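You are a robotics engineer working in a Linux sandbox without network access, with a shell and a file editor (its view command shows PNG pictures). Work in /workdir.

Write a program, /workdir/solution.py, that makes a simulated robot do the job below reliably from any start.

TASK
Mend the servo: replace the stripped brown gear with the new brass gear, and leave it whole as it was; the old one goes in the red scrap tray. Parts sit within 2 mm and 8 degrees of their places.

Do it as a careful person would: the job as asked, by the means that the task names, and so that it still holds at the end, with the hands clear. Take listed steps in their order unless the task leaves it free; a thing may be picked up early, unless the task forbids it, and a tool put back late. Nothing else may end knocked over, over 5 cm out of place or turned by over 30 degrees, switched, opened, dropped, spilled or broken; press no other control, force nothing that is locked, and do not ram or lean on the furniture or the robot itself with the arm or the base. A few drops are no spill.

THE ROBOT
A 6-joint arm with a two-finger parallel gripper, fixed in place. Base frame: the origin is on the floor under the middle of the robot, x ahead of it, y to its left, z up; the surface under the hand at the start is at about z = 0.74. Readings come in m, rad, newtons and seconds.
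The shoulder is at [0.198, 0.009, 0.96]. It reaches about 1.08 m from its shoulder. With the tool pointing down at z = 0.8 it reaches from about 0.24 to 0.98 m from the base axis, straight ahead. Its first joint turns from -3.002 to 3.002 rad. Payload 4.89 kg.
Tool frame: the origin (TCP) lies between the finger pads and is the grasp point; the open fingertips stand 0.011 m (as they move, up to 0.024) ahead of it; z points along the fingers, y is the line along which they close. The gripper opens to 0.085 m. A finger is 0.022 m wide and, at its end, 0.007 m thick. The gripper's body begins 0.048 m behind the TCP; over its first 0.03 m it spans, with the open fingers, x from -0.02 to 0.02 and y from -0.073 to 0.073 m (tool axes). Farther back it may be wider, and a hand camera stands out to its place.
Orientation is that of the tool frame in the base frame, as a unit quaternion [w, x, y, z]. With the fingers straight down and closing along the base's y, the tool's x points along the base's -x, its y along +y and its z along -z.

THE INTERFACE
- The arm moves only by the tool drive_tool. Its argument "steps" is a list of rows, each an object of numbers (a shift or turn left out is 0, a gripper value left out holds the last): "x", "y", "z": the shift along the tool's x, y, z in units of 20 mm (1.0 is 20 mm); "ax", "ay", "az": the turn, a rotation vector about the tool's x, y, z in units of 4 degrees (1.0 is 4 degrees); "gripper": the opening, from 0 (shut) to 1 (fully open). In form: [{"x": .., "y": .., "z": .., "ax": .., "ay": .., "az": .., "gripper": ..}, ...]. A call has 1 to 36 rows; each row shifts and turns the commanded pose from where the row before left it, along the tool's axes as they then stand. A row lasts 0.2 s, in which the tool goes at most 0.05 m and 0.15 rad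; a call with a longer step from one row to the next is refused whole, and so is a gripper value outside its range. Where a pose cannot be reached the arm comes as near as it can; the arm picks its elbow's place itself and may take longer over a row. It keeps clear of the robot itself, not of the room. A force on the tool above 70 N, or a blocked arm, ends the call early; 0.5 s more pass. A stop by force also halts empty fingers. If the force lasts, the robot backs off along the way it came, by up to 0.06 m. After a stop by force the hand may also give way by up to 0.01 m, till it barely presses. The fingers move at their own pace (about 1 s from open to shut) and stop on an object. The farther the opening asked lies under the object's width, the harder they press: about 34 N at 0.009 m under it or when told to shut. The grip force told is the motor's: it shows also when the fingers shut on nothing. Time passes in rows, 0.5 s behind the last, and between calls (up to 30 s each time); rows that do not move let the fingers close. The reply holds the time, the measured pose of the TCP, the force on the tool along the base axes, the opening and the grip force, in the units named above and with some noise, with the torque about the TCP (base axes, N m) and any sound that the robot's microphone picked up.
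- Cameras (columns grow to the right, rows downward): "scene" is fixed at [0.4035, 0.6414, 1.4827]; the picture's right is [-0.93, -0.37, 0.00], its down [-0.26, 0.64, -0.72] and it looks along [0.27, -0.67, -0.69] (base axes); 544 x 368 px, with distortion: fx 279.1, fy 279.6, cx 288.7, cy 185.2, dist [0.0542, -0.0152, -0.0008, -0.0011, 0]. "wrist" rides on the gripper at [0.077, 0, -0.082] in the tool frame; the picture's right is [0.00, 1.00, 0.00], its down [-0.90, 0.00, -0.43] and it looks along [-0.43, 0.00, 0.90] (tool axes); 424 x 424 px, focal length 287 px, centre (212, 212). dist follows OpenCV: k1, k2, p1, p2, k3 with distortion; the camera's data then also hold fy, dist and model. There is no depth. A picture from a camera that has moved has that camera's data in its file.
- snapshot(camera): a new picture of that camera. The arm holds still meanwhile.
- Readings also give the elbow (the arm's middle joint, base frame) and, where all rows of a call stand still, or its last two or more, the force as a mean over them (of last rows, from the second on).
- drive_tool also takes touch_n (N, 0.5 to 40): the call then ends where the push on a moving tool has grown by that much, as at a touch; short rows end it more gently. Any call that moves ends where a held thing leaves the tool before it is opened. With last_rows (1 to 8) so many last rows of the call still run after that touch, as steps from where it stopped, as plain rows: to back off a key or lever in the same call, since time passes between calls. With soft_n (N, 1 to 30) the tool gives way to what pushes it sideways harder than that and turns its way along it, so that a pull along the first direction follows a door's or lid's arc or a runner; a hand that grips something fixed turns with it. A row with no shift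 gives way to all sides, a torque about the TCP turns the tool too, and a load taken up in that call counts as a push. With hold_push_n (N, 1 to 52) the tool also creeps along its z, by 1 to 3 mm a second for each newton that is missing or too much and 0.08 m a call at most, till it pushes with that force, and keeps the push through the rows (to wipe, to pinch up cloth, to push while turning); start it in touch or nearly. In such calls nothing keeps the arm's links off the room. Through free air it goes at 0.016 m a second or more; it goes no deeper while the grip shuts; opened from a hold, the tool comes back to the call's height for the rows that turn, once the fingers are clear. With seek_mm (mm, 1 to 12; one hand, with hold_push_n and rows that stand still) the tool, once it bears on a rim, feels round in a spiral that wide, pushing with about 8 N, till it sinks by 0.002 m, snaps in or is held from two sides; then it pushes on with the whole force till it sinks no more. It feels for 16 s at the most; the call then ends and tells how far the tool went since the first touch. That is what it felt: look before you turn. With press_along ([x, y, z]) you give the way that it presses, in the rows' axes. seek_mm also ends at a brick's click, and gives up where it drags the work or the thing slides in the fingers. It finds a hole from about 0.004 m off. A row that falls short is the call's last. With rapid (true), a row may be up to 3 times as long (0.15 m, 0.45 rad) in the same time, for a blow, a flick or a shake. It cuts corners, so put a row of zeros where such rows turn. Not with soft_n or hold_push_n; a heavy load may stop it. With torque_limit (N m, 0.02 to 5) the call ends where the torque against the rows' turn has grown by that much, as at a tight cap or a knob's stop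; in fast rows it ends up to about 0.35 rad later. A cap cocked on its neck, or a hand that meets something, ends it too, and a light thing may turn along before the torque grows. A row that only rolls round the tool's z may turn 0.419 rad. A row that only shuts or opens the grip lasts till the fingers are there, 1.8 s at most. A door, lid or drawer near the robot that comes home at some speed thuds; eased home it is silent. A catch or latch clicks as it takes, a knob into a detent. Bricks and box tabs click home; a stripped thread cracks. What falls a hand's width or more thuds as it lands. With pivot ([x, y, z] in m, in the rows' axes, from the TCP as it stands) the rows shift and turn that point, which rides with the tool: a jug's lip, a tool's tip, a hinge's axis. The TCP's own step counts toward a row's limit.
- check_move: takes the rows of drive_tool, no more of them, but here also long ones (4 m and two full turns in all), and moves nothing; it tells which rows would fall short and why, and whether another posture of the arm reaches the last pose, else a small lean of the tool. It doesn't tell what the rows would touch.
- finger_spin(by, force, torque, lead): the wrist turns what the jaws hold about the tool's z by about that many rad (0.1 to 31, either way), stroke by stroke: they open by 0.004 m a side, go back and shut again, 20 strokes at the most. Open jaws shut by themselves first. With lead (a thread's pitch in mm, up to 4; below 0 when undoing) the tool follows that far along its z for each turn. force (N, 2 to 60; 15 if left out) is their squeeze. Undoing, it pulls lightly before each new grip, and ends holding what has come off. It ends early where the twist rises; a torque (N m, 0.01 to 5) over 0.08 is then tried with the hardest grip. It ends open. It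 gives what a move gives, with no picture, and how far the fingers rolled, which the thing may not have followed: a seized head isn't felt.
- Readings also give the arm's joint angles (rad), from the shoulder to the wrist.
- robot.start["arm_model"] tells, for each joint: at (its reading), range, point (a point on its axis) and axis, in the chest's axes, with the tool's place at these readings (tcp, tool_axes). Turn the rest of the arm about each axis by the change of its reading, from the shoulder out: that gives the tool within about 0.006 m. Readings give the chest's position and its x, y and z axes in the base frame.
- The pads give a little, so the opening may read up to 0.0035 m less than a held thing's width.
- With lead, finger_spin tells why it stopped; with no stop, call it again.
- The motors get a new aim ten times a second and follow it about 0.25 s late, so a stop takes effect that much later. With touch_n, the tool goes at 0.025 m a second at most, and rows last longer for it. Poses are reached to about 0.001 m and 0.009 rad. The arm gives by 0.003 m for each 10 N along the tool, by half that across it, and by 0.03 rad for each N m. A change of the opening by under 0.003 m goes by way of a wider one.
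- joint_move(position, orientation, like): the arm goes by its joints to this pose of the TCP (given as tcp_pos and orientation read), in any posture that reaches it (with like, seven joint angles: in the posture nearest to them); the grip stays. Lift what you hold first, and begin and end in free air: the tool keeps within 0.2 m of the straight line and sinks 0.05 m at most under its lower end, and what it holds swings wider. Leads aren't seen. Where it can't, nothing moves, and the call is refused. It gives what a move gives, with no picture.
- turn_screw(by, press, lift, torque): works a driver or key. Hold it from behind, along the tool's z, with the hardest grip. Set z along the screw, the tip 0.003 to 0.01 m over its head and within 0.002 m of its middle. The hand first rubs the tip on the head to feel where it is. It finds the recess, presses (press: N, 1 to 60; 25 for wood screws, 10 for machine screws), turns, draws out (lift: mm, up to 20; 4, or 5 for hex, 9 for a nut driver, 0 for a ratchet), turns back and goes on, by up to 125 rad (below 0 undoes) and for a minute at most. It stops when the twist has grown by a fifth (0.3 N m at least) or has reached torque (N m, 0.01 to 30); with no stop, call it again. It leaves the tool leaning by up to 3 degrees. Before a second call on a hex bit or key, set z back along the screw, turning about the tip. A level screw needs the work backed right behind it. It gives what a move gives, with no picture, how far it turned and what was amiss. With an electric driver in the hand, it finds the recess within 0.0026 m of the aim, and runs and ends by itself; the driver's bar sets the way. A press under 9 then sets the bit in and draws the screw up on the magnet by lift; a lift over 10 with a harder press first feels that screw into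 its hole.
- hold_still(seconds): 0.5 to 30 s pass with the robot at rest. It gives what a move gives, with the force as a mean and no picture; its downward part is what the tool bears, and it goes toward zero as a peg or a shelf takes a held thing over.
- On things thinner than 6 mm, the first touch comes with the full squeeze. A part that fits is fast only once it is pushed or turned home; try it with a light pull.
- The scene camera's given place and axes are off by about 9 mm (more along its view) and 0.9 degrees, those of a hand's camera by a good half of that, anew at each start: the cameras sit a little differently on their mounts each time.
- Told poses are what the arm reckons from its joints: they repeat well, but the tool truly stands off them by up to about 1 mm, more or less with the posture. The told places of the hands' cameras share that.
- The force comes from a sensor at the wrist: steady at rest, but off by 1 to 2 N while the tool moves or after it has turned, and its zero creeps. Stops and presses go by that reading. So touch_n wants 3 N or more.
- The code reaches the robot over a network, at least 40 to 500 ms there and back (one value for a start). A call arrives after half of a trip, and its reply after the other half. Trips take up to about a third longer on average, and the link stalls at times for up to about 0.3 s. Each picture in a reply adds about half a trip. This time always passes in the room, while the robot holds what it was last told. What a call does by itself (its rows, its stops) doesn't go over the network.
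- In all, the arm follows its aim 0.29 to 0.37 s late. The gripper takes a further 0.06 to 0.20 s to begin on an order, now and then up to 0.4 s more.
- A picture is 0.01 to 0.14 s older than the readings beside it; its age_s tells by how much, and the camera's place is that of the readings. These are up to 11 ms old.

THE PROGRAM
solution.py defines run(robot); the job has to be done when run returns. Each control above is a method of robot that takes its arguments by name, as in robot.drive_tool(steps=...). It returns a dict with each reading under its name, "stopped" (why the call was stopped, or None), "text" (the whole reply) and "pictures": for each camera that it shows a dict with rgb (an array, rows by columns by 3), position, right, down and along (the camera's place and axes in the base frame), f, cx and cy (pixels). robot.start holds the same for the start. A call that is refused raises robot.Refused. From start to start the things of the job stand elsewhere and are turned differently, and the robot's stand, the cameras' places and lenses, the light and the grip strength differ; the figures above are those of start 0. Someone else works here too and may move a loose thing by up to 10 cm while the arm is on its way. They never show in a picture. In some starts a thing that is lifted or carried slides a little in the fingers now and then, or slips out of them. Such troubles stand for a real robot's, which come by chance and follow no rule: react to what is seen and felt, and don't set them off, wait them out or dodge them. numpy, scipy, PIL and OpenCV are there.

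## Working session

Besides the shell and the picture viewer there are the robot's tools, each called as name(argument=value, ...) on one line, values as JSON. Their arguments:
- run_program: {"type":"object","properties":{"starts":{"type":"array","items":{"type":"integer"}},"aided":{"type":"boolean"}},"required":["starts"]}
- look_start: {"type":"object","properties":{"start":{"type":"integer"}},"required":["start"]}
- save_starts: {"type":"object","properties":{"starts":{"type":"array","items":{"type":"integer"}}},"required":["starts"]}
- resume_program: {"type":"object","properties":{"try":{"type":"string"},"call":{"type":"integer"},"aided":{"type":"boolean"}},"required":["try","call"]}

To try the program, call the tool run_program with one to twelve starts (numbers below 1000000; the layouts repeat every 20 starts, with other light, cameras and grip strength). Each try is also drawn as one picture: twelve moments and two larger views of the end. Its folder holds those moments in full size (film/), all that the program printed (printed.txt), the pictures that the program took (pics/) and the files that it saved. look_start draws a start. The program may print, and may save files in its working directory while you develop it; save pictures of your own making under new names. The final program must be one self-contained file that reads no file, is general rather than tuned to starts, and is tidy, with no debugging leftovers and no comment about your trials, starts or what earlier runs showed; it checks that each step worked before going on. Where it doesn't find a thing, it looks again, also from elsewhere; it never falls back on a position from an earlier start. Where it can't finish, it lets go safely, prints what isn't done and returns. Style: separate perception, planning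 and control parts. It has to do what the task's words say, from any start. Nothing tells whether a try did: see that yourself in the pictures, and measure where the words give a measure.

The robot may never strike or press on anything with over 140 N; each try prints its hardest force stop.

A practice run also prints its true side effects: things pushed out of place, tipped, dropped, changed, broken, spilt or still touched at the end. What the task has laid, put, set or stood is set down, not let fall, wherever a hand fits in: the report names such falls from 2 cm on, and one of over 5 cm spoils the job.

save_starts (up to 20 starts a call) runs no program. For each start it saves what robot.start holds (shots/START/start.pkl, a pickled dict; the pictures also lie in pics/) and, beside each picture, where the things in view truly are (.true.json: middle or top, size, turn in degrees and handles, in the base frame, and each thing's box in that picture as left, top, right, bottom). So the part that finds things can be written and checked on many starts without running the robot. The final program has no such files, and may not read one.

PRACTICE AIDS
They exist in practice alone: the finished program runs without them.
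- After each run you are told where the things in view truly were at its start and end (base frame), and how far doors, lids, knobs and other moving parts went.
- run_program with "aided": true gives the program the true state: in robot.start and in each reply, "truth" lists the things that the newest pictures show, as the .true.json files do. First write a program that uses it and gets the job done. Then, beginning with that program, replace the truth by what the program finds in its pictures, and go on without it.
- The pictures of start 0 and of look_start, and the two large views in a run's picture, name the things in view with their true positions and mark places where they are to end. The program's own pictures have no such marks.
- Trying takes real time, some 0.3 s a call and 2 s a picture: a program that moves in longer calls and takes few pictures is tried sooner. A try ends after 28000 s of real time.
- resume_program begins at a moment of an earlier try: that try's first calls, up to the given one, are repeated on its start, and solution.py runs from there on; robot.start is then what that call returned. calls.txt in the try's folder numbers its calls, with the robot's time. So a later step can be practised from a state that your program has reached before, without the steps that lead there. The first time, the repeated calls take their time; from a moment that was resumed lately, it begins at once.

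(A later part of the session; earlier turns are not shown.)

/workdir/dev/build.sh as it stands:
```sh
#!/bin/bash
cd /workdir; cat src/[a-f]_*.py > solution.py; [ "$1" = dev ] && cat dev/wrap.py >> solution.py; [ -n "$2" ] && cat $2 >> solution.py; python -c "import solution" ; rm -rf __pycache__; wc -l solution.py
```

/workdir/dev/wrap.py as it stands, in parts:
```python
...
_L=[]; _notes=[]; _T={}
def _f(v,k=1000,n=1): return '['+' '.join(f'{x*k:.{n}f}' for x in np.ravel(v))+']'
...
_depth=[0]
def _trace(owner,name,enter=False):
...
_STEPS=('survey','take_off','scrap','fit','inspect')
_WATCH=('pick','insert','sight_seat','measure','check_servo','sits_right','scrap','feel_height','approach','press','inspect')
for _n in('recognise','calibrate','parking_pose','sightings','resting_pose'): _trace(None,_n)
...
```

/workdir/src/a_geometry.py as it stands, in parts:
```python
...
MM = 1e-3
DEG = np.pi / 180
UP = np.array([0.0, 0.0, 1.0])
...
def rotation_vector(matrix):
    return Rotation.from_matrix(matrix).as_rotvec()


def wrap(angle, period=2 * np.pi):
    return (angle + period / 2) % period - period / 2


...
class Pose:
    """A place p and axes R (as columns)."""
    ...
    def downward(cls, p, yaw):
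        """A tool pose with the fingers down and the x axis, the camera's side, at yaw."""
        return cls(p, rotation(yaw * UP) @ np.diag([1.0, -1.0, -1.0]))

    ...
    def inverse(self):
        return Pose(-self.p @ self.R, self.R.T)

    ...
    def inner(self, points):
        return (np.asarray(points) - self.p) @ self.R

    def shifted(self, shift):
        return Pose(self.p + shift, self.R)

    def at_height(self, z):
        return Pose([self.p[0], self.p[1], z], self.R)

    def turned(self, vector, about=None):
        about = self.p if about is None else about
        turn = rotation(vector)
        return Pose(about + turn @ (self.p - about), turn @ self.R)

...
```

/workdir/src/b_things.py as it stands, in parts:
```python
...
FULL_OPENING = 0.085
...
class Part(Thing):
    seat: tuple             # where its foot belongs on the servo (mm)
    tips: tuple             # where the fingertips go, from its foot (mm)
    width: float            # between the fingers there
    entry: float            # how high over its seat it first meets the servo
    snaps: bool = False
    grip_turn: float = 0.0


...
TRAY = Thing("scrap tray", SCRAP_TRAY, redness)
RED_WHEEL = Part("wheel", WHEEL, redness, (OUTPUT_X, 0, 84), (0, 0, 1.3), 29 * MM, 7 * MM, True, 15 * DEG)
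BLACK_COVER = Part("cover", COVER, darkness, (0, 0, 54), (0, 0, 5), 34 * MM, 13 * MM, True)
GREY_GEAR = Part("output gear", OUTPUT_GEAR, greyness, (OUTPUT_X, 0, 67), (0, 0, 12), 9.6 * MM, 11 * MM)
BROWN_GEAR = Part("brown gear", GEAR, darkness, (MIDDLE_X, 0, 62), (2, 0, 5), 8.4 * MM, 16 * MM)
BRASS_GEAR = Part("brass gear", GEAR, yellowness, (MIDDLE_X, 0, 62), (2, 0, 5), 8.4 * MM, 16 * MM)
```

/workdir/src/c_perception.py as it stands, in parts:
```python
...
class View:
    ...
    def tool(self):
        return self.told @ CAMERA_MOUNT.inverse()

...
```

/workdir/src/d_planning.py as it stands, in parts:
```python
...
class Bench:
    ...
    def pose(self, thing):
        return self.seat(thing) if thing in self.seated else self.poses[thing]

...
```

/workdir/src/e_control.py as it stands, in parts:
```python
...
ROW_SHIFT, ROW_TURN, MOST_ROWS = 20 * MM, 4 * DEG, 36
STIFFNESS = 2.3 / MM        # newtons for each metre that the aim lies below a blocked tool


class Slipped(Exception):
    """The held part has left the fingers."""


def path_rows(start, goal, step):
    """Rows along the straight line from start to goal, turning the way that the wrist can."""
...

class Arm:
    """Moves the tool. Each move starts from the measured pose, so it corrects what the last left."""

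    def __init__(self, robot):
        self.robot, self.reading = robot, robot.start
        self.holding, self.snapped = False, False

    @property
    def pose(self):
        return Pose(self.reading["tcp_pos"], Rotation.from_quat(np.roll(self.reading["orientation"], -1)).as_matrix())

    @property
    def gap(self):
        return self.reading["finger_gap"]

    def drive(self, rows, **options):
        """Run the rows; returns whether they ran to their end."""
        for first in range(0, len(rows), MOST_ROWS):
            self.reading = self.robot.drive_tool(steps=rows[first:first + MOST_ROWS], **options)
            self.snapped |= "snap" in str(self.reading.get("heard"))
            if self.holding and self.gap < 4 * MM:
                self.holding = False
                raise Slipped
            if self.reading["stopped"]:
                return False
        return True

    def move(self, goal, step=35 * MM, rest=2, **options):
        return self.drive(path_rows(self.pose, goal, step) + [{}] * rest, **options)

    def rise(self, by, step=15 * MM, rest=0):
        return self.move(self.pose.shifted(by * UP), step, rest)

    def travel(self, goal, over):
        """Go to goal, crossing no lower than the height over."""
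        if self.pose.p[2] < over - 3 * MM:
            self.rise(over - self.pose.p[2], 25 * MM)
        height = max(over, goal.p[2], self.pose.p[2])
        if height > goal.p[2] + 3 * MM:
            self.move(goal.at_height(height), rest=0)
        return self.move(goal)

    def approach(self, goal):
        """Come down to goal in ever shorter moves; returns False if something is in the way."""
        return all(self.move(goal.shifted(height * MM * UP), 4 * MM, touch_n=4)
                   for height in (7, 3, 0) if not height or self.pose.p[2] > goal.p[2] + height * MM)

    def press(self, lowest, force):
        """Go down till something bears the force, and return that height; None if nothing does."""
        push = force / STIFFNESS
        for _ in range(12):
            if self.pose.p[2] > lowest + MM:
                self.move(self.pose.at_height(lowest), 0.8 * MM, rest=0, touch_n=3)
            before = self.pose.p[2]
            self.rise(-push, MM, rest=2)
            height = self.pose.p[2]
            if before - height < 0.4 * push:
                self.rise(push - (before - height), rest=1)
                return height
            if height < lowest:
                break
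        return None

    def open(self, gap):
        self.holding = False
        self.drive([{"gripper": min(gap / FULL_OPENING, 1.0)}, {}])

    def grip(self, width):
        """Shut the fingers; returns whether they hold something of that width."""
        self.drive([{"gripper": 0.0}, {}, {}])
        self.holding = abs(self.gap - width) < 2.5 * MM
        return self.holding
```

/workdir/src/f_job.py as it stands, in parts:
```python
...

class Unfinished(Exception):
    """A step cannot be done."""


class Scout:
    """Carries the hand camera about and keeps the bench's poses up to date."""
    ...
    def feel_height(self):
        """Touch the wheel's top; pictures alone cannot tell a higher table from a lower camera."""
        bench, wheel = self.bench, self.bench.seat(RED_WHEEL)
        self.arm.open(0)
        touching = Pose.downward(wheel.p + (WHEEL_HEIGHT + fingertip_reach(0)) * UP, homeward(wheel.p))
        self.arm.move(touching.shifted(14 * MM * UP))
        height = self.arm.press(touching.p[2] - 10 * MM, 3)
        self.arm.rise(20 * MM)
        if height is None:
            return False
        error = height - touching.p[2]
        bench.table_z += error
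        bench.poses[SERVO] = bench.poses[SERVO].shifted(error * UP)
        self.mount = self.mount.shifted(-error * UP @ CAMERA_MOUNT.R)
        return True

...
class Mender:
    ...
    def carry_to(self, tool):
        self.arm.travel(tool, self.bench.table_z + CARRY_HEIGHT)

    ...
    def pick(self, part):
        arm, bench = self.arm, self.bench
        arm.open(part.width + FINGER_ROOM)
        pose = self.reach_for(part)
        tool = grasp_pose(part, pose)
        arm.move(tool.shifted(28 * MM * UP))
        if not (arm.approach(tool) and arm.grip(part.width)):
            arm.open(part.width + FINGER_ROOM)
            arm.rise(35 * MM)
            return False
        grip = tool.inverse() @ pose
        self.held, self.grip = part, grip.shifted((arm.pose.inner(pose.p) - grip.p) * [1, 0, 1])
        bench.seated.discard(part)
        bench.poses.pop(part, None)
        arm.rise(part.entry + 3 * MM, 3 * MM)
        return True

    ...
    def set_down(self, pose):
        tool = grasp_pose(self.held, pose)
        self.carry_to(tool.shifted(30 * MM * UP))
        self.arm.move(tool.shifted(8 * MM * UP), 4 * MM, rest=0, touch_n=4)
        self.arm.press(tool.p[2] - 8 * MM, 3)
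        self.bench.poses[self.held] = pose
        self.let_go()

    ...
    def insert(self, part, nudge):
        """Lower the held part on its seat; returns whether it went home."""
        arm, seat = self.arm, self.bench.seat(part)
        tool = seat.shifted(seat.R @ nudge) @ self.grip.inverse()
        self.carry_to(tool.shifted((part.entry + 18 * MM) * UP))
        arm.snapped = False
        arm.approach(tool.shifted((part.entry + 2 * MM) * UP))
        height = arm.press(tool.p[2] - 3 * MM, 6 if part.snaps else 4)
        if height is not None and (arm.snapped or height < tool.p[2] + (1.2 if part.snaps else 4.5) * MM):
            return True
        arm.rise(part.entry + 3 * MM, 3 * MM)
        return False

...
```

```bash
cd /workdir && cat runs/011_start0/log.txt
```

```text
start (0, 0, 0)  e[-0.5 0.1 -0.1] r[0.17 -0.19 -0.05] j[-710 199 2149 2347 1567 61]
yaw (0, 0, 0) (0, 0, 0.05) e[-0.5 0.1 -0.1] r[0.17 -0.19 -0.10] j[-710 199 2149 2347 1567 61]
yaw (0, 0, 0) (0, 0, 0.05) e[-0.5 0.1 -0.1] r[0.17 -0.19 -0.15] j[-710 199 2149 2347 1567 61]
yaw (0, 0, 0) (0, 0, 0.05) e[-0.5 0.1 -0.1] r[0.17 -0.19 -0.20] j[-710 199 2149 2347 1567 61]
yaw (0, 0, 0) (0, 0, -0.05) e[-0.5 0.1 -0.1] r[0.17 -0.19 -0.15] j[-710 199 2149 2347 1567 61]
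yaw (0, 0, 0) (0, 0, -0.05) e[-0.5 0.1 -0.1] r[0.17 -0.19 -0.10] j[-710 199 2149 2347 1567 61]
yaw (0, 0, 0) (0, 0, 0.2) e[-0.5 0.1 -0.1] r[0.17 -0.19 0.17] j[-710 199 2149 2347 1567 52]
yaw (0, 0, 0) (0, 0, 0.2) e[-0.5 0.1 -0.1] r[0.17 -0.19 -0.03] j[-710 199 2149 2347 1567 52]
yaw (0, 0, 0) (0, 0, 0.2) e[-0.5 0.1 -0.1] r[0.17 -0.19 -0.23] j[-710 199 2149 2347 1567 52]
yaw (0, 0, 0) (0, 0, -0.2) e[-0.5 0.1 -0.1] r[0.17 -0.19 -0.03] j[-710 199 2149 2347 1567 52]
yaw (0, 0, 0) (0, 0, -0.2) e[-0.5 0.1 -0.1] r[0.17 -0.19 0.17] j[-710 199 2149 2347 1567 52]
yaw (0, 0, 0) (0, 0, -0.2) e[-0.5 0.1 -0.1] r[0.17 -0.19 0.37] j[-710 199 2149 2347 1567 52]
x (0.2, 0, 0)  e[-0.7 0.1 -0.1] r[0.17 -0.19 0.37] j[-710 199 2149 2347 1567 52]
x (0.2, 0, 0)  e[0.3 -0.6 -0.1] r[0.17 -0.19 0.37] j[-709 201 2145 2346 1567 52]
x (0.2, 0, 0)  e[0.1 -0.6 -0.1] r[0.17 -0.19 0.37] j[-709 201 2145 2346 1567 52]
x (0.2, 0, 0)  e[-0.1 -0.6 -0.1] r[0.17 -0.19 0.37] j[-709 201 2145 2346 1567 52]
x (0.2, 0, 0)  e[-0.3 -0.6 -0.1] r[0.17 -0.19 0.37] j[-709 201 2145 2346 1567 52]
x (-0.2, 0, 0)  e[-0.1 -0.6 -0.1] r[0.17 -0.19 0.37] j[-709 201 2145 2346 1567 52]
x (-0.2, 0, 0)  e[0.1 -0.6 -0.1] r[0.17 -0.19 0.37] j[-709 201 2145 2346 1567 52]
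x (-0.2, 0, 0)  e[0.3 -0.6 -0.1] r[0.17 -0.19 0.37] j[-709 201 2145 2346 1567 52]
x (-0.2, 0, 0)  e[0.5 -0.6 -0.1] r[0.17 -0.19 0.37] j[-709 201 2145 2346 1567 52]
x (-0.2, 0, 0)  e[-0.5 0.3 0.1] r[0.17 -0.19 0.37] j[-710 199 2149 2347 1567 52]
tilt (0, 0, 0) (0, 0.05, 0) e[-0.5 0.3 0.0] r[0.17 -0.24 0.37] j[-710 199 2149 2347 1567 52]
tilt (0, 0, 0) (0, 0.05, 0) e[-0.5 0.3 0.0] r[0.17 -0.29 0.37] j[-710 199 2149 2347 1567 52]
tilt (0, 0, 0) (0, 0.05, 0) e[-0.5 0.3 0.0] r[0.17 -0.34 0.37] j[-710 199 2149 2347 1567 52]
tilt (0, 0, 0) (0, -0.05, 0) e[-0.5 0.3 0.0] r[0.17 -0.29 0.37] j[-710 199 2149 2347 1567 52]
tilt (0, 0, 0) (0, -0.05, 0) e[-0.5 0.3 0.0] r[0.17 -0.24 0.37] j[-710 199 2149 2347 1567 52]
tilt (0, 0, 0) (0, -0.05, 0) e[-0.5 0.3 0.0] r[0.17 -0.19 0.37] j[-710 199 2149 2347 1567 52]
up (0, 0, 16)  e[-0.6 0.4 -0.3] r[0.17 -0.19 0.37] j[-710 168 2131 2300 1567 52]
down (0, 0, -4)  e[-0.6 0.2 -0.1] r[0.17 -0.19 0.37] j[-710 176 2136 2313 1567 52]
down (0, 0, -4)  e[-0.4 0.2 0.0] r[0.17 -0.19 0.37] j[-710 183 2140 2323 1567 52]
down (0, 0, -4)  e[-0.4 0.2 -0.2] r[0.17 -0.19 0.37] j[-709 190 2145 2335 1567 52]
down (0, 0, -4)  e[-0.3 0.1 0.0] r[0.17 -0.19 0.37] j[-709 199 2149 2347 1567 52]
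up (0, 0, 16)  e[-0.3 -0.1 -0.6] r[0.17 -0.19 0.37] j[-709 169 2131 2300 1567 52]
down (0, 0, -4)  e[-0.2 0.3 0.1] r[0.17 -0.19 0.37] j[-709 175 2135 2311 1567 52]
down (0, 0, -4)  e[-0.4 0.3 0.2] r[0.17 -0.19 0.37] j[-709 183 2140 2321 1567 52]
down (0, 0, -4)  e[-0.2 0.1 0.3] r[0.17 -0.19 0.37] j[-709 190 2143 2335 1567 52]
down (0, 0, -4)  e[-0.2 0.0 0.1] r[0.17 -0.19 0.37] j[-709 199 2147 2346 1567 52]
still (0, 0, 0)  e[-0.2 0.0 0.1] r[0.17 -0.19 0.37] j[-709 199 2147 2346 1567 52]
still (0, 0, 0)  e[-0.2 0.0 0.1] r[0.17 -0.19 0.37] j[-709 199 2147 2346 1567 52]
still (0, 0, 0)  e[-0.2 0.0 0.1] r[0.17 -0.19 0.37] j[-709 199 2147 2346 1567 52]
up (0.3, 0, 12)  e[0.4 0.4 -0.5] r[0.17 -0.19 0.37] j[-707 178 2133 2313 1567 54]
down (0, 0, -12)  e[-0.3 0.2 0.0] r[0.17 -0.19 0.37] j[-709 201 2147 2347 1567 52]
up (0.3, 0, 12)  e[0.3 0.0 -0.1] r[0.17 -0.19 0.37] j[-707 178 2133 2311 1567 54]
down (0, 0, -12)  e[0.4 0.4 0.0] r[0.17 -0.19 0.37] j[-707 202 2145 2347 1567 54]
up (0.3, 0, 12)  e[0.2 0.3 -0.6] r[0.17 -0.19 0.37] j[-707 180 2133 2311 1567 54]
down (0, 0, -12)  e[0.5 0.0 0.2] r[0.17 -0.19 0.37] j[-707 202 2143 2346 1567 54]
up (-0.3, 0, 12)  e[0.6 -0.1 -0.4] r[0.17 -0.19 0.37] j[-707 180 2133 2313 1567 54]
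down (0, 0, -12)  e[0.7 0.0 0.3] r[0.17 -0.19 0.37] j[-707 201 2143 2346 1567 54]
up (-0.3, 0, 12)  e[0.7 0.0 -0.4] r[0.17 -0.19 0.37] j[-707 180 2133 2313 1567 54]
down (0, 0, -12)  e[0.1 -0.1 0.2] r[0.17 -0.19 0.37] j[-709 201 2145 2346 1567 52]
up (0, 0, 12)  e[-0.1 0.0 -0.1] r[0.17 -0.19 0.37] j[-709 178 2135 2311 1567 52]
down (0, 0, -1.5)  e[-0.1 0.0 0.2] r[0.17 -0.19 0.37] j[-709 180 2135 2314 1567 52]
down (0, 0, -1.5)  e[-0.1 -0.1 -0.1] r[0.17 -0.19 0.37] j[-709 183 2136 2320 1567 52]
down (0, 0, -1.5)  e[-0.1 0.2 -0.6] r[0.17 -0.19 0.37] j[-709 187 2140 2325 1567 52]
down (0, 0, -1.5)  e[-0.2 -0.2 0.1] r[0.17 -0.19 0.37] j[-709 188 2140 2328 1567 52]
down (0, 0, -1.5)  e[0.1 0.3 -0.3] r[0.17 -0.19 0.37] j[-709 192 2142 2334 1567 52]
down (0, 0, -1.5)  e[0.0 -0.1 -0.0] r[0.17 -0.19 0.37] j[-709 194 2143 2337 1567 52]
down (0, 0, -1.5)  e[-0.1 -0.1 -0.0] r[0.17 -0.19 0.37] j[-709 197 2145 2342 1567 52]
down (0, 0, -1.5)  e[-0.1 0.1 -0.3] r[0.17 -0.19 0.37] j[-709 201 2147 2347 1567 52]
```

```bash
cd /workdir && grep -rho "stopped in row.*commanded.\{0,160\}" runs/00[3-7]*/printed.txt runs/010*/calls.txt | head -3; cat > dev/exp.py <<'E'
def run(robot):
    arm=Arm(robot); start=arm.pose
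    goal=Pose.downward([0.48,-0.2,0.78],136*DEG)
    arm.open(0)
    arm.drive(path_rows(start,goal.at_height(.9),0.03)+path_rows(goal.at_height(.9),goal,0.03)+[{}]*2); aim=[goal]
    out=[]; rng=np.random.default_rng(0)
    def go(tag,dp=(0,0,0),dr=(0,0,0),step=0.004,rest=0,**k):
        g=aim[0].shifted(np.array(dp)*MM).turned(np.array(dr)*DEG)
        ok=arm.drive(path_rows(aim[0],g,step)+[{}]*rest,**k); p=arm.pose
        if not ok: g=g.at_height(p.p[2]); out.append(arm.reading['stopped']) if len(out)<6 else 0
        aim[0]=g
        if tag: out.append(f"{tag} e{_f(p.p-g.p)} r{_f(rotation_vector(p.R@g.R.T)/DEG,1,2)} F{arm.reading['ft_force'][2]}")
    for k in range(8):
        st=(.0008,.0005,.0012,.002)[k%4]
        go(f'slow{st}',(0,0,-3.9),step=st);go('slow',(0,0,-3.9),step=st);go('slow',(0,0,-3.9),step=st)
        go('touch',(0,0,-12),step=.0008,touch_n=3)
        d=rng.uniform(-20,20,2); t=rng.uniform(-20,20)
        go('',(*d,780-aim[0].p[2]*1000),(0,0,t),step=.02)
    open('log.txt','w').write('\n'.join(out))
E
dev/build.sh dev dev/exp.py
```

```text
stopped in row 24: the force on the tool changed by as much as was asked; the commanded pose now lies on the row's line, as far along as the tool got {'stopped in row 24': "the force on the tool changed by as much as was asked; the commanded pose now lies on the row's line, as far along as the tool got"}
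stopped in row 24: the force on the tool changed by as much as was asked; the commanded pose now lies on the row's line, as far along as the tool got
stopped in row 15: the force on the tool changed by as much as was asked; the commanded pose now lies on the row's line, as far along as the tool got {'stopped in row 15': "the force on the tool changed by as much as was asked; the commanded pose now lies on the row's line, as far along as the tool got"}
1178 solution.py
```

run_program(starts=[0], aided=true)

```text
start 0: the program ran to its end; ended at 77 s after 42 calls; force stops 0; side effects: none; picture: runs/012_start0/film.png
truly, at the start (base frame, m): servo in its vice middle [0.589, -0.279, 0.779], turned -44.0 degrees; new brass gear middle [0.622, -0.472, 0.75], turned 102.0 degrees; black gear cover middle [0.589, -0.279, 0.808], turned -44.0 degrees; red servo wheel middle [0.578, -0.268, 0.829], turned -44.0 degrees; scrap tray top [0.631, -0.096, 0.744], turned -72.0 degrees
truly, at the end (base frame, m): servo in its vice middle [0.589, -0.279, 0.779], turned -44.0 degrees; black gear cover middle [0.589, -0.279, 0.808], turned -44.0 degrees; red servo wheel middle [0.578, -0.268, 0.829], turned -44.0 degrees; scrap tray top [0.631, -0.096, 0.744], turned -72.0 degrees; red scrap tray middle [0.631, -0.096, 0.755], turned -72.0 degrees; white servo tray middle [0.621, -0.512, 0.749], turned -92.0 degrees; servo leaflet middle [0.865, -0.295, 0.873], turned -88.0 degrees
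```

```bash
cd /workdir && cat runs/012_start0/log.txt
```

```text
slow0.0008 e[0.5 -0.4 -0.6] r[0.17 -0.19 0.06] F-0.2
slow e[0.2 -0.3 -1.0] r[0.17 -0.19 0.06] F0.1
slow e[0.6 -0.5 -0.7] r[0.17 -0.19 0.06] F0.5
stopped in row 7: the force on the tool changed by as much as was asked; the commanded pose now lies on the row's line, as far along as the tool got
touch e[0.7 -0.3 0.0] r[0.17 -0.19 0.06] F0.4
slow0.0005 e[-0.5 0.1 -0.5] r[0.04 -0.16 0.26] F0.3
slow e[0.1 -0.2 -0.6] r[0.04 -0.16 0.26] F-0.2
slow e[-0.2 -0.2 -0.3] r[0.04 -0.16 0.26] F-0.2
touch e[-0.1 -0.2 0.0] r[0.04 -0.16 0.26] F-0.1
slow0.0012 e[0.2 -0.1 -0.4] r[-0.02 0.26 -0.31] F0.1
slow e[0.3 -0.1 -0.4] r[-0.06 0.15 -0.31] F-0.1
slow e[0.4 -0.4 -0.7] r[-0.06 0.15 -0.31] F-0.5
touch e[0.2 -0.0 0.0] r[-0.06 0.15 -0.31] F1.2
slow0.002 e[0.1 0.3 -0.3] r[-0.06 0.15 0.06] F0.0
slow e[-0.0 0.3 -0.3] r[-0.17 0.19 0.06] F-0.4
slow e[0.3 0.1 -0.3] r[-0.17 0.19 0.06] F0.5
touch e[0.1 0.2 0.0] r[-0.06 0.15 0.06] F0.6
slow0.0008 e[0.7 0.1 0.1] r[-0.02 -0.26 0.24] F0.1
slow e[0.6 0.3 0.0] r[-0.02 -0.26 0.24] F0.0
slow e[0.7 0.4 -0.4] r[-0.02 -0.26 0.24] F0.3
touch e[0.4 0.2 0.0] r[-0.02 -0.26 0.24] F-0.1
slow0.0005 e[0.5 0.3 0.0] r[-0.10 0.05 0.19] F-1.0
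slow e[0.1 0.5 -0.2] r[-0.10 0.05 0.19] F-0.9
slow e[0.5 0.6 -0.1] r[-0.10 0.05 0.19] F-0.5
touch e[0.3 0.7 0.0] r[-0.10 0.05 0.19] F-0.1
slow0.0012 e[0.3 0.3 0.6] r[-0.20 -0.15 0.07] F0.5
slow e[0.4 0.1 -0.2] r[-0.20 -0.15 0.07] F0.0
slow e[0.5 -0.1 -0.2] r[-0.20 -0.15 0.07] F-0.3
touch e[0.6 -0.1 0.0] r[-0.20 -0.15 0.07] F1.2
slow0.002 e[-0.0 -0.4 0.0] r[-0.23 -0.12 0.25] F0.5
slow e[-0.0 -0.4 0.2] r[-0.23 -0.12 0.25] F0.7
slow e[-0.0 -0.2 -0.4] r[-0.23 -0.12 0.25] F0.9
touch e[-0.2 -0.2 0.0] r[-0.23 -0.12 0.25] F-0.5
```

```bash
cd /workdir && cat > dev/exp.py <<'E'
def run(robot):
    arm=Arm(robot); start=arm.pose
    goal=Pose.downward([0.48,-0.2,0.88],110*DEG)
    arm.drive(path_rows(start,goal,0.03)+[{}]*2); aim=[goal]
    out=[]
    def go(dp,step=0.0008,rest=0):
        g=aim[0]@Pose(np.array(dp)*MM)
        arm.drive(path_rows(aim[0],g,step)+[{}]*rest); aim[0]=g
        return _f(goal.inner(arm.pose.p))
    out.append(go((0,0,0)))
    for d in((.2,0,0),(-.2,0,0),(0,.2,0),(0,-.2,0),(0,0,.2),(0,0,-.2)):
        out.append(f'{d}: '+''.join(go(d) for i in range(15)))
    out.append('z 1.5: '+''.join(go((0,0,1.5)) for i in range(20)))
    for x in(.5,-.5,-.5,.5):
        out.append(f'x{x} then z: '+go((x,0,0))+''.join(go((0,0,2)) for i in range(6)))
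    open('log.txt','w').write('\n'.join(out))
E
dev/build.sh dev dev/exp.py
```

```text
1175 solution.py
```

run_program(starts=[0], aided=true)

```text
start 0: the program ran to its end; ended at 155 s after 140 calls; force stops 0; side effects: none; picture: runs/013_start0/film.png
truly, at the start (base frame, m): servo in its vice middle [0.589, -0.279, 0.779], turned -44.0 degrees; new brass gear middle [0.622, -0.472, 0.75], turned 102.0 degrees; black gear cover middle [0.589, -0.279, 0.808], turned -44.0 degrees; red servo wheel middle [0.578, -0.268, 0.829], turned -44.0 degrees; scrap tray top [0.631, -0.096, 0.744], turned -72.0 degrees
truly, at the end (base frame, m): servo in its vice middle [0.589, -0.279, 0.779], turned -44.0 degrees; black gear cover middle [0.589, -0.279, 0.808], turned -44.0 degrees; red servo wheel middle [0.578, -0.268, 0.829], turned -44.0 degrees; scrap tray top [0.631, -0.096, 0.744], turned -72.0 degrees; red scrap tray middle [0.631, -0.096, 0.755], turned -72.0 degrees; white servo tray middle [0.621, -0.512, 0.749], turned -92.0 degrees; servo leaflet middle [0.865, -0.295, 0.873], turned -88.0 degrees
```

```bash
cd /workdir && cat runs/013_start0/log.txt
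```

```text
[-0.6 0.1 1.0]
(0.2, 0, 0): [-0.6 0.1 1.0][-0.6 0.1 1.0][-0.6 0.1 1.0][0.4 0.0 0.9][0.4 0.0 0.9][0.4 0.0 0.9][0.4 0.0 0.9][0.4 0.0 0.9][1.7 -0.1 1.1][1.7 -0.1 1.1][1.7 -0.1 1.1][1.7 -0.1 1.1][1.7 -0.1 1.1][2.6 -0.0 0.9][2.6 -0.0 1.0]
(-0.2, 0, 0): [2.5 0.1 1.0][2.6 -0.0 1.0][1.4 -0.1 0.9][1.6 -0.2 0.8][1.6 -0.2 0.8][1.6 -0.2 0.8][1.6 -0.2 0.8][0.4 -0.1 0.9][0.4 -0.1 0.9][0.4 -0.1 0.9][0.4 -0.1 0.9][0.4 -0.1 0.9][-0.1 -0.1 1.0][-0.1 -0.1 1.0][-0.1 -0.1 1.0]
(0, 0.2, 0): [-0.1 -0.1 1.0][-0.1 -0.1 1.0][-0.6 1.0 1.0][-0.6 1.0 0.9][-0.6 1.0 0.9][-0.6 1.0 0.9][-0.6 1.0 0.9][-0.3 1.9 0.8][-0.4 1.9 0.8][-0.4 1.9 0.8][-0.4 1.9 0.8][-0.4 1.9 0.8][-0.5 3.1 0.8][-0.5 3.0 0.9][-0.5 3.1 0.8]
(0, -0.2, 0): [-0.5 3.1 0.8][-0.5 3.1 0.8][-0.5 3.1 0.8][-0.3 2.0 0.9][-0.3 2.0 0.9][-0.3 2.0 0.9][-0.3 2.0 0.9][-0.3 2.0 0.9][-0.6 1.0 1.2][-0.6 1.0 1.2][-0.6 1.0 1.2][-0.6 1.0 1.2][-0.6 1.0 1.2][-0.5 -0.2 0.9][-0.5 -0.2 0.9]
(0, 0, 0.2): [-0.5 -0.2 0.9][-0.5 -0.2 0.9][-0.5 -0.2 0.9][-0.5 -0.2 0.9][-0.7 0.1 2.0][-0.6 0.1 2.0][-0.6 0.1 2.0][-0.6 0.1 2.0][-0.6 0.1 2.0][-0.4 -0.0 2.8][-0.4 -0.0 2.8][-0.4 -0.0 2.8][-0.4 -0.0 2.8][-0.4 -0.0 2.8][-0.6 0.1 4.0]
(0, 0, -0.2): [-0.6 0.1 4.0][-0.5 0.0 3.0][-0.7 0.1 3.0][-0.7 0.1 3.0][-0.7 0.1 3.0][-0.7 0.1 3.0][-0.4 0.1 1.8][-0.5 0.1 1.8][-0.5 0.1 1.8][-0.5 0.1 1.8][-0.5 0.1 1.8][-0.5 0.1 0.9][-0.6 0.1 0.9][-0.6 0.1 0.9][-0.6 0.1 0.9]
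z 1.5: [-0.5 -0.1 1.9][-0.7 0.1 3.9][-0.5 0.2 5.0][-0.3 -0.0 6.8][-0.6 -0.0 7.8][-0.5 0.0 9.7][-0.6 -0.1 11.0][-0.5 -0.1 12.7][-0.7 -0.1 14.3][-0.5 -0.2 15.5][-0.2 -0.2 17.5][-0.4 -0.0 18.2][-0.4 -0.3 20.0][-0.5 -0.1 21.1][-0.5 -0.2 22.7][-0.3 -0.0 24.6][-0.7 -0.1 26.0][-0.5 0.0 28.0][-0.5 0.2 28.6][-0.6 -0.2 30.7]
x0.5 then z: [-0.6 -0.2 30.6][0.3 -0.1 32.5][0.4 -0.2 35.1][0.4 -0.4 37.2][0.3 -0.2 39.2][0.3 -0.2 40.9][0.2 -0.2 42.8]
x-0.5 then z: [-0.9 0.0 43.9][-0.7 -0.1 45.7][-0.8 -0.3 47.7][-0.6 -0.3 49.3][-0.4 -0.1 51.4][-0.7 -0.1 53.7][-0.6 -0.1 55.7]
x-0.5 then z: [-0.6 -0.1 55.6][-0.7 -0.2 57.5][-0.7 -0.1 59.6][-0.6 -0.1 61.7][-0.8 -0.1 64.2][-0.9 -0.2 66.1][-1.1 -0.2 68.3]
x0.5 then z: [-1.1 -0.2 68.2][-0.8 0.0 70.0][-1.0 -0.2 72.9][-1.0 -0.2 74.6][-0.1 -0.3 76.6][-1.0 -0.2 79.3][-1.0 0.1 81.2]
```

```bash
cd /workdir && python - <<'E'
s=open('src/e_control.py').read()
s=s.replace("STIFFNESS = 2.3 / MM        # newtons for each metre that the aim lies below a blocked tool\n","")
s=s[:s.index('class Arm:')]+'''class Arm:
    """Moves the tool. Rows shift the commanded pose, so that pose is kept track of as `aim`."""

    def __init__(self, robot):
        self.robot, self.reading = robot, robot.start
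        self.aim = self.pose
        self.holding, self.snapped = False, False

    @property
    def pose(self):
        w, x, y, z = self.reading["orientation"]
        return Pose(self.reading["tcp_pos"], Rotation.from_quat([x, y, z, w]).as_matrix())

    @property
    def gap(self):
        return self.reading["finger_gap"]

    @property
    def load(self):
        return self.reading.get("mean force", self.reading["ft_force"])[2]

    def drive(self, rows, goal, **options):
        """Run rows that lead to goal; returns whether they ran to their end."""
        for first in range(0, len(rows), MOST_ROWS):
            self.reading = self.robot.drive_tool(steps=rows[first:first + MOST_ROWS], **options)
            self.snapped |= "snap" in str(self.reading.get("heard"))
            slipped = self.holding and self.gap < 2 * MM
            if slipped or self.reading["stopped"]:
                break
        self.aim = goal.at_height(self.pose.p[2]) if self.reading["stopped"] else goal
        off = self.aim.inverse() @ self.pose
        if np.linalg.norm(off.p) > 6 * MM or np.linalg.norm(rotation_vector(off.R)) > 2 * DEG:
            self.aim = self.pose
        if slipped:
            self.holding = False
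            raise Slipped
        return self.aim is goal

    def move(self, *way, step=35 * MM, rest=2, **options):
        rows = [row for start, goal in zip((self.aim, *way), way) for row in path_rows(start, goal, step)]
        return self.drive(rows + [{}] * rest, way[-1], **options)

    def rise(self, by, step=15 * MM, rest=0):
        return self.move(self.aim.shifted(by * UP), step=step, rest=rest)

    def travel(self, goal, over):
        """Go to goal, crossing no lower than the height over."""
        height = max(over, goal.p[2], self.aim.p[2])
        above = goal.at_height(height)
        if self.aim.p[2] < height - 3 * MM:
            self.rise(height - self.aim.p[2], 25 * MM)
        if not self.move(above, above, goal):
            raise Unfinished("the arm was stopped on its way")

    def trim(self):
        """Bring the tool to its aim more finely than the arm's steps of a millimetre along the tool's axes.

        A step aside that is undone with the tool slightly turned leaves a shift of any small size.
        """
        goal, aside = self.aim, 8 * MM
        for _ in range(4):
            error = self.pose.p - goal.p
            miss = np.hypot(*error[:2]) + 1e-9
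            if miss < 0.22 * MM and abs(error[2]) < 0.7 * MM:
                return
            self.aim = goal.shifted(0.4 * error)
            step, turn = np.cross(UP, error) * aside / miss, -min(miss / aside, 0.1) * UP
            self.move(goal.shifted(step), goal.shifted(step).turned(turn), goal.turned(turn), goal)

    def lower(self, z):
        """Come straight down to the height z; returns False if something is in the way."""
        return self.move(self.aim.at_height(z), step=4 * MM, touch_n=4)

    def press(self, lowest, force):
        """Go down till something bears the force, ease off and return that height; None if nothing does."""
        free = self.load
        for _ in range(30):
            if self.load - free < 1 and self.aim.p[2] > lowest + MM:
                self.move(self.aim.at_height(lowest), step=0.8 * MM, rest=0, touch_n=3)
            self.rise(-MM, rest=2)
            height = self.pose.p[2]
            if self.load - free > force:
                self.move(self.aim.at_height(height), rest=0)
                return height
            if height < lowest:
                break
        return None

    def open(self, gap):
        self.holding = False
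        self.drive([{"gripper": min(gap / FULL_OPENING, 1.0)}, {}], self.aim)

    def grip(self, width):
        """Shut the fingers; returns whether they hold something of that width."""
        self.drive([{"gripper": 0.0}, {}, {}], self.aim)
        self.holding = abs(self.gap - width) < 2.5 * MM
        return self.holding


'''
s=s.replace('class Slipped(Exception):','''class Unfinished(Exception):
    """A step cannot be done."""


class Slipped(Exception):''')
open('src/e_control.py','w').write(s)
s=open('src/f_job.py').read()
s=s.replace('''class Unfinished(Exception):
    """A step cannot be done."""


''','')
s=s.replace('''        arm.move(tool.shifted(28 * MM * UP))
        if not (arm.approach(tool) and arm.grip(part.width)):''','''        arm.move(tool.shifted(35 * MM * UP))
        arm.trim()
        if not (arm.lower(tool.p[2]) and arm.grip(part.width)):''')
s=s.replace("        self.arm.move(tool.shifted(8 * MM * UP), 4 * MM, rest=0, touch_n=4)\n        self.arm.press(tool.p[2] - 8 * MM, 3)","        self.arm.lower(tool.p[2] + 8 * MM)\n        self.arm.press(tool.p[2] - 8 * MM, 2)")
s=s.replace("        arm.approach(tool.shifted((part.entry + 2 * MM) * UP))\n        height = arm.press(tool.p[2] - 3 * MM, 6 if part.snaps else 4)","        arm.trim()\n        arm.lower(tool.p[2] + part.entry + 3 * MM)\n        height = arm.press(tool.p[2] - 3 * MM, 5.5 if part.snaps else 3.5)")
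s=s.replace("        self.carry_to(tool.shifted((part.entry + 18 * MM) * UP))","        self.carry_to(tool.shifted((part.clear + 8 * MM) * UP))")
s=s.replace("press(touching.p[2] - 10 * MM, 3)","press(touching.p[2] - 10 * MM, 2)")
open('src/f_job.py','w').write(s)
s=open('src/b_things.py').read()
s=s.replace("    snaps: bool","    clear: float            # how high over its seat it is free to move sideways\n    snaps: bool")
s=s.replace("7 * MM, True","7 * MM, 7 * MM, True").replace("13 * MM, True","13 * MM, 37 * MM, True").replace("11 * MM)","11 * MM, 11 * MM)").replace("16 * MM)","16 * MM, 16 * MM)")
open('src/b_things.py','w').write(s)
s=open('dev/wrap.py').read()
s=s.replace("'approach'","'lower'").replace("for _n in('press','lower','grip'): _trace(Arm,_n)","for _n in('press','lower','grip'): _trace(Arm,_n)\n_trim=Arm.trim\ndef _trim2(self):\n    n=len(_L); e=self.pose.p-self.aim.p; _trim(self); _L.append('  '*_depth[0]+f'= trim {_f(e)} -> {_f(self.pose.p-self.aim.p)} in {len(_L)-n}')\nArm.trim=_trim2")
open('dev/wrap.py','w').write(s)
E
dev/build.sh dev
```

```text
1190 solution.py
```

run_program(starts=[1,4,5], aided=true)

```text
start 1: the program ran to its end; ended at 457 s after 254 calls; force stops 0; side effects: none; picture: runs/014_start1/film.png
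truly, at the start (base frame, m): servo in its vice middle [0.647, -0.359, 0.779], turned -122.0 degrees; new brass gear middle [0.587, -0.605, 0.75], turned -132.0 degrees; black gear cover middle [0.647, -0.359, 0.808], turned -122.0 degrees; red servo wheel middle [0.656, -0.346, 0.829], turned -122.0 degrees; scrap tray top [0.607, -0.182, 0.744], turned -76.0 degrees; white servo tray middle [0.607, -0.617, 0.749], turned -97.0 degrees
truly, at the end (base frame, m): servo in its vice middle [0.647, -0.359, 0.779], turned -122.0 degrees; grey output gear middle [0.656, -0.346, 0.819], turned -122.0 degrees; black gear cover middle [0.647, -0.359, 0.808], turned -122.0 degrees; red servo wheel middle [0.656, -0.346, 0.829], turned -122.0 degrees; stripped brown gear middle [0.607, -0.182, 0.75], turned -17.0 degrees; scrap tray top [0.607, -0.182, 0.744], turned -76.0 degrees; servo leaflet middle [0.853, -0.336, 0.873], turned -92.0 degrees; red scrap tray middle [0.607, -0.182, 0.755], turned -76.0 degrees; white servo tray middle [0.607, -0.617, 0.749], turned -97.0 degrees
The servo is mended and the brown gear is in the scrap tray.
46 pics cpu 9; measure(brass gear)

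start 4: the program ran to its end; ended at 517 s after 261 calls; force stops 0; side effects: none; picture: runs/014_start4/film.png
truly, at the start (base frame, m): servo in its vice middle [0.407, 0.586, 0.779], turned -19.0 degrees; new brass gear middle [0.637, 0.499, 0.75], turned 0.0 degrees; black gear cover middle [0.407, 0.586, 0.808], turned -19.0 degrees; red servo wheel middle [0.392, 0.591, 0.829], turned -19.0 degrees; scrap tray top [0.205, 0.572, 0.744], turned 13.0 degrees; red scrap tray middle [0.205, 0.572, 0.755], turned 13.0 degrees; teal junior t-shirt middle [-0.199, 0.566, 0.778], its own corners (two of the hem, then the upper outer ends) [[-0.176, 0.559, 0.773], [-0.197, 0.592, 0.746], [-0.223, 0.507, 0.745], [-0.259, 0.662, 0.745]], the middle of its top edge [-0.268, 0.581, 0.746], 17% lying open; white laundry tub middle [-0.21, 0.56, 0.775], turned 90.0 degrees
truly, at the end (base frame, m): servo in its vice middle [0.407, 0.586, 0.779], turned -19.0 degrees; grey output gear middle [0.392, 0.591, 0.819], turned -19.0 degrees; black gear cover middle [0.407, 0.586, 0.808], turned -20.0 degrees; red servo wheel middle [0.392, 0.591, 0.829], turned -20.0 degrees; stripped brown gear middle [0.205, 0.573, 0.75], turned 70.0 degrees; scrap tray top [0.205, 0.572, 0.744], turned 13.0 degrees; servo leaflet middle [0.427, 0.8, 0.873], turned 2.0 degrees; red scrap tray middle [0.205, 0.572, 0.755], turned 13.0 degrees; white servo tray middle [0.615, 0.565, 0.749], turned 0.0 degrees
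The servo is mended and the brown gear is in the scrap tray.
46 pics cpu 9;

start 5: the program ran to its end; ended at 484 s after 267 calls; force stops 0; side effects: none; picture: runs/014_start5/film.png
truly, at the start (base frame, m): servo in its vice middle [0.578, -0.268, 0.779], turned -78.0 degrees; new brass gear middle [0.673, -0.438, 0.746], turned 174.0 degrees; black gear cover middle [0.578, -0.268, 0.808], turned -78.0 degrees; red servo wheel middle [0.575, -0.252, 0.829], turned -78.0 degrees; scrap tray top [0.712, -0.238, 0.744], turned 175.0 degrees
truly, at the end (base frame, m): servo in its vice middle [0.578, -0.268, 0.779], turned -78.0 degrees; grey output gear middle [0.575, -0.253, 0.819], turned -78.0 degrees; black gear cover middle [0.578, -0.268, 0.808], turned -78.0 degrees; red servo wheel middle [0.575, -0.252, 0.829], turned -79.0 degrees; stripped brown gear middle [0.712, -0.238, 0.75], turned -18.0 degrees; scrap tray top [0.712, -0.238, 0.744], turned 175.0 degrees; red scrap tray middle [0.712, -0.238, 0.755], turned 175.0 degrees; servo leaflet middle [0.914, -0.332, 0.873], turned -89.0 degrees
The servo is mended and the brown gear is in the scrap tray.
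46 pics cpu 8;
```

```bash
cd /workdir && cp solution.py dev/last_dev.py; grep -h "= trim" runs/014*/log.txt | sed 's/ *= trim//' | tr '\n' ';'; echo; sed -n '/> fit(brass/,/= fit(brass/p' runs/014_start5/log.txt | cut -c1-190
```

```text
 [-0.2 -0.2 -0.0] -> [0.1 -0.1 -0.0] in 3; [0.1 -0.2 0.2] -> [0.1 0.1 0.3] in 1; [-0.4 -0.0 -0.5] -> [-0.1 0.3 0.0] in 4; [-1.0 0.0 0.5] -> [-0.1 -0.1 0.0] in 2; [-0.3 -0.1 0.1] -> [-0.1 0.1 -0.0] in 3; [0.8 -0.1 0.2] -> [-0.1 0.0 0.1] in 4; [0.2 0.8 -0.6] -> [-0.1 0.2 -0.1] in 2; [-0.3 -0.5 0.1] -> [-0.1 0.0 -0.4] in 2; [0.1 -0.4 -0.2] -> [0.0 -0.1 -0.1] in 2; [-0.1 -0.5 -0.2] -> [-0.2 -0.3 -0.1] in 4; [-0.2 0.8 -0.3] -> [0.2 -0.1 -0.4] in 1; [-0.0 -0.1 -0.1] -> [-0.0 -0.1 -0.1] in 0; [-0.3 0.2 0.1] -> [0.0 -0.0 -0.4] in 3; [0.1 0.5 -0.3] -> [0.1 -0.0 -0.4] in 3; [0.3 0.2 -0.5] -> [0.2 -0.0 -0.5] in 1; [0.1 0.4 0.4] -> [0.2 0.1 0.3] in 4; [-0.1 -0.3 0.6] -> [0.0 0.0 0.4] in 2; [-0.1 0.0 -0.2] -> [-0.1 0.0 -0.2] in 0; [-0.5 -0.3 0.8] -> [0.1 0.3 0.1] in 4; [0.1 0.2 -0.1] -> [-0.1 0.1 -0.1] in 3; [-0.7 0.0 -0.1] -> [-0.4 0.2 0.2] in 4; [0.1 0.2 0.6] -> [0.2 -0.0 0.2] in 2; [-0.2 -0.1 -0.6] -> [0.1 0.2 -0.1] in 3; [0.4 -0.1 -0.2] -> [0.3 0.2 -0.1] in 4; [-1.0 0.3 -0.0] -> [-0.0 -0.5 0.1] in 4; [0.1 0.4 0.6] -> [-0.1 -0.0 -0.2] in 4; [-0.2 -0.0 -0.3] -> [-0.2 -0.0 -0.3] in 0; [0.2 0.3 0.1] -> [0.5 -0.2 0.1] in 4; [0.6 0.4 0.6] -> [0.4 -0.0 -0.0] in 4; [-0.4 -0.0 -0.4] -> [0.1 -0.1 0.2] in 2; [-0.5 0.2 -0.5] -> [-0.4 -0.1 -0.0] in 4; [0.4 0.7 -0.4] -> [-0.7 -0.3 -0.2] in 4; [-0.0 0.5 0.2] -> [1.0 -0.3 -0.2] in 4; [0.2 0.2 0.1] -> [0.2 -0.0 -0.4] in 1; [-1.1 -0.4 -1.2] -> [-0.5 0.3 -0.0] in 4; [-0.2 0.7 -0.2] -> [0.6 0.1 -0.2] in 4;
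> fit(brass gear)
  > pick(brass gear)
    233.0 n2 [713.1 -238.7 808.2]@161.8/0.2 F[0.1 0.8 0.2] g19.9  
    > reach_for(brass gear)
      > measure(brass gear, [674.79 -439.14 804.15]@146.9/0.0)
        234.5 n4 [713.8 -238.6 884.8]@161.8/0.3 F[0.1 -1.0 -0.1] g20.4  
        238.2 n15 [675.2 -439.5 885.5]@87.2/0.1 F[0.3 2.0 -2.1] g19.9  
        pic 26
        = recognise(view26, GEAR, [673.11 -438.05 739.70]@-33.1/0.0, 0.0250, 0.4189) -> ([672.92 -438.09 739.70]@-33.1/0.0, 0.9714)
        242.2 n15 [675.2 -438.8 804.6]@146.9/0.1 F[0.5 0.3 -0.9] g19.9  
        pic 27
        = recognise(view27, GEAR, [672.92 -438.09 739.70]@-33.1/0.0, 0.0060) -> ([672.88 -438.10 739.70]@-33.1/0.0, 0.9091)
        = refine (view26, view27) GEAR [672.91 -438.12 739.63]@-33.1/0.0 -> ([672.91 -438.11 739.68]@-33.1/0.0, 0.9095)
      = measure(brass gear, [674.79 -439.14 804.15]@146.9/0.0) -> [672.91 -438.11 739.68]@-33.1/0.0
    = reach_for(brass gear) -> [672.91 -438.11 739.68]@-33.1/0.0
    243.9 n3 [675.2 -438.8 804.7]@146.9/0.1 F[0.6 0.6 -0.6] g19.9  
    245.9 n6 [674.9 -439.7 804.7]@147.1/0.1 F[0.1 1.0 -0.4] g19.9  
    247.8 n6 [675.0 -439.4 804.5]@147.0/0.2 F[0.2 0.5 -0.7] g19.9  
    249.8 n6 [674.9 -439.2 804.4]@146.9/0.2 F[0.5 0.4 -0.3] g19.9  
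    251.7 n6 [675.0 -439.2 804.1]@146.9/0.2 F[0.3 1.0 -1.1] g19.9  
    = trim [0.6 0.4 0.6] -> [0.4 -0.0 -0.0] in 4
      254.7 n11t [674.9 -439.2 768.9]@146.9/0.2 F[-0.6 -0.6 0.7] g19.9  
    = lower(0.7691) -> True
      256.6 n3 [674.9 -439.2 768.9]@146.9/0.1 F[-0.4 -0.6 0.8] g7.6  
    = grip(0.0084) -> True
    258.8 n7 [674.5 -439.1 788.2]@146.9/0.1 F[-0.6 -0.8 -0.3] g7.6   |brass [673 -438 765]@171.0/0
  = pick(brass gear) -> True
  > sight_seat(brass gear)
    260.5 n5 [674.1 -438.8 894.6]@146.9/0.2 F[-0.5 0.0 0.3] g7.6   |brass [673 -437 872]@171.0/0
    263.4 n11 [586.2 -307.4 893.8]@102.0/0.3 F[0.1 0.8 -0.9] g7.6   |brass [586 -305 871]@126.0/0
    pic 28
    > check_servo(view28)
      = recognise(view28, OPEN_SERVO, [577.82 -268.03 739.70]@-78.3/0.0, 0.0080, 0.1047) -> ([577.94 -268.48 739.70]@-78.2/0.0, 0.9911)
    = check_servo(view28) -> True
    = recognise(view28, GEAR, [585.87 -305.25 864.56]@-77.9/0.2, 0.0050, 0) -> ([585.51 -304.67 864.56]@-77.9/0.2, 0.8747)
  = sight_seat(brass gear) -> True
  > insert(brass gear, [0.000 0.000 0.000])
    266.0 n7 [578.5 -272.2 854.5]@102.0/0.3 F[0.6 -0.2 -0.3] g7.6   |brass [578 -270 831]@126.0/0
    267.9 n6 [579.3 -272.1 854.5]@102.0/0.3 F[-0.3 0.1 -0.8] g7.6  
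    269.9 n6 [579.0 -272.3 855.1]@101.8/0.1 F[0.4 0.6 -0.3] g7.6  
    = trim [-0.4 -0.0 -0.4] -> [0.1 -0.1 0.2] in 2
      271.4 n4t [579.0 -272.4 850.0]@101.8/0.1 F[-0.2 -0.6 -0.1] g7.6   |brass [579 -270 827]@125.0/0
    = lower(0.8499) -> True
      276.1 n28t [578.5 -271.9 835.4]@101.8/0.1 F[-1.0 0.4 -0.9] g7.6 stopped in row 20: TOUCH  |brass [578 -269 812]@125.0/0
      277.4 n3 [578.4 -271.7 834.2]@101.8/0.1 F[-0.6 0.3 -0.7] g7.6  
      279.6 n9t [578.5 -271.7 831.2]@101.8/0.1 F[-0.1 0.7 0.4] g7.6 stopped in row 8: TOUCH  |brass [579 -269 808]@125.0/0
      280.9 n3 [578.5 -271.7 831.1]@101.8/0.1 F[-0.3 0.6 3.0] g7.6  
      282.2 n3 [578.5 -271.7 831.0]@101.8/0.2 F[-2.0 2.7 6.2] g7.6  
      283.2 n1 [578.5 -271.7 831.1]@101.8/0.1 F[0.0 -0.3 1.7] g7.6  
    = press(0.8279, 3.5000) -> 0.8310
  = insert(brass gear, [0.000 0.000 0.000]) -> True
  > let_go()
    284.8 n2 [578.5 -271.7 831.1]@101.8/0.1 F[-0.2 -0.2 1.2] g20.8  
    286.5 n5 [578.9 -272.3 866.0]@101.8/0.1 F[0.9 -0.1 0.2] g20.8  
  = let_go() -> None
  > sits_right(brass gear)
    > measure(brass gear, [578.90 -272.30 866.00]@101.8/0.1)
      287.5 n1 [578.5 -271.8 884.7]@101.8/0.1 F[0.6 -0.1 -0.4] g20.8  
      290.8 n13 [578.6 -271.7 884.5]@161.7/0.1 F[-0.1 -1.6 0.6] g20.8  
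      pic 29
      = recognise(view29, GEAR, [578.12 -269.36 801.70]@-78.2/0.0, 0.0250, 0.4189) -> ([578.37 -269.40 801.70]@-78.2/0.0, 0.6934)
      294.4 n13 [578.8 -271.8 865.8]@102.0/0.1 F[0.6 -0.2 -0.3] g20.8  
      pic 30
      = recognise(view30, GEAR, [578.37 -269.40 801.70]@-78.2/0.0, 0.0060) -> ([578.46 -270.06 801.70]@-78.2/0.0, 0.7540)
      = refine (view29, view30) GEAR [578.23 -269.45 802.45]@-78.2/0.0 -> ([578.26 -269.37 802.71]@-78.2/0.0, 0.6628)
    = measure(brass gear, [578.90 -272.30 866.00]@101.8/0.1) -> [578.26 -269.37 802.71]@-78.2/0.0
  = sits_right(brass gear) -> True
= fit(brass gear) -> True
```

```bash
cd /workdir && cat > dev/exp.py <<'E'
def run(robot):
    arm=Arm(robot); rng=np.random.default_rng(0); out={}
    home=Pose.downward([0.5,-0.2,0.92],110*DEG)
    for k in range(48):
        v=k%4
        goal=home.shifted(rng.uniform(-.03,.03,3)).turned(rng.uniform(-.3,.3)*UP); arm.move(goal)
        error=arm.pose.p-goal.p; miss=np.hypot(*error[:2])+1e-9; aside=(8,8,4,4)[v]*MM
        step, turn = np.cross(UP, error) * aside / miss, -(miss / aside) * UP
        way=[goal.shifted(step), goal.shifted(step).turned(turn), goal.turned(turn), goal]
        if v in(1,2): way=[w for w in way for _ in(0,1)]
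        if v==3: way=[w for w in [goal.turned(-turn/2),goal.shifted(step).turned(-turn/2), goal.shifted(step).turned(turn/2), goal.turned(turn/2), goal] for _ in(0,1)]
        arm.move(*way); e1=arm.pose.p-goal.p
        arm.lower(goal.p[2]-.012); e2=arm.pose.p-arm.aim.p
        out.setdefault(v,[]).append(np.r_[(error@goal.R)[:2],(e1@goal.R)[:2],(e2@goal.R)[:2]])
    open('log.txt','w').write('\n'.join(f'{v} rms {_f(np.sqrt(np.mean(np.square(e),0)),n=2)} '+''.join(_f(x[:4]) for x in e) for v,e in out.items()))
E
dev/build.sh dev dev/exp.py
```

```text
1205 solution.py
```

run_program(starts=[5], aided=true)

```text
start 5: the program ran to its end; ended at 306 s after 144 calls; force stops 0; side effects: none; picture: runs/015_start5/film.png
truly, at the start (base frame, m): servo in its vice middle [0.578, -0.268, 0.779], turned -78.0 degrees; new brass gear middle [0.673, -0.438, 0.746], turned 174.0 degrees; black gear cover middle [0.578, -0.268, 0.808], turned -78.0 degrees; red servo wheel middle [0.575, -0.252, 0.829], turned -78.0 degrees; scrap tray top [0.712, -0.238, 0.744], turned 175.0 degrees
truly, at the end (base frame, m): servo in its vice middle [0.578, -0.268, 0.779], turned -78.0 degrees; new brass gear middle [0.673, -0.438, 0.746], turned 174.0 degrees; grey output gear middle [0.575, -0.252, 0.819], turned -78.0 degrees; black gear cover middle [0.578, -0.268, 0.808], turned -78.0 degrees; red servo wheel middle [0.575, -0.252, 0.829], turned -78.0 degrees; scrap tray top [0.712, -0.238, 0.744], turned 175.0 degrees; red scrap tray middle [0.712, -0.238, 0.755], turned 175.0 degrees; servo leaflet middle [0.914, -0.332, 0.873], turned -89.0 degrees
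```

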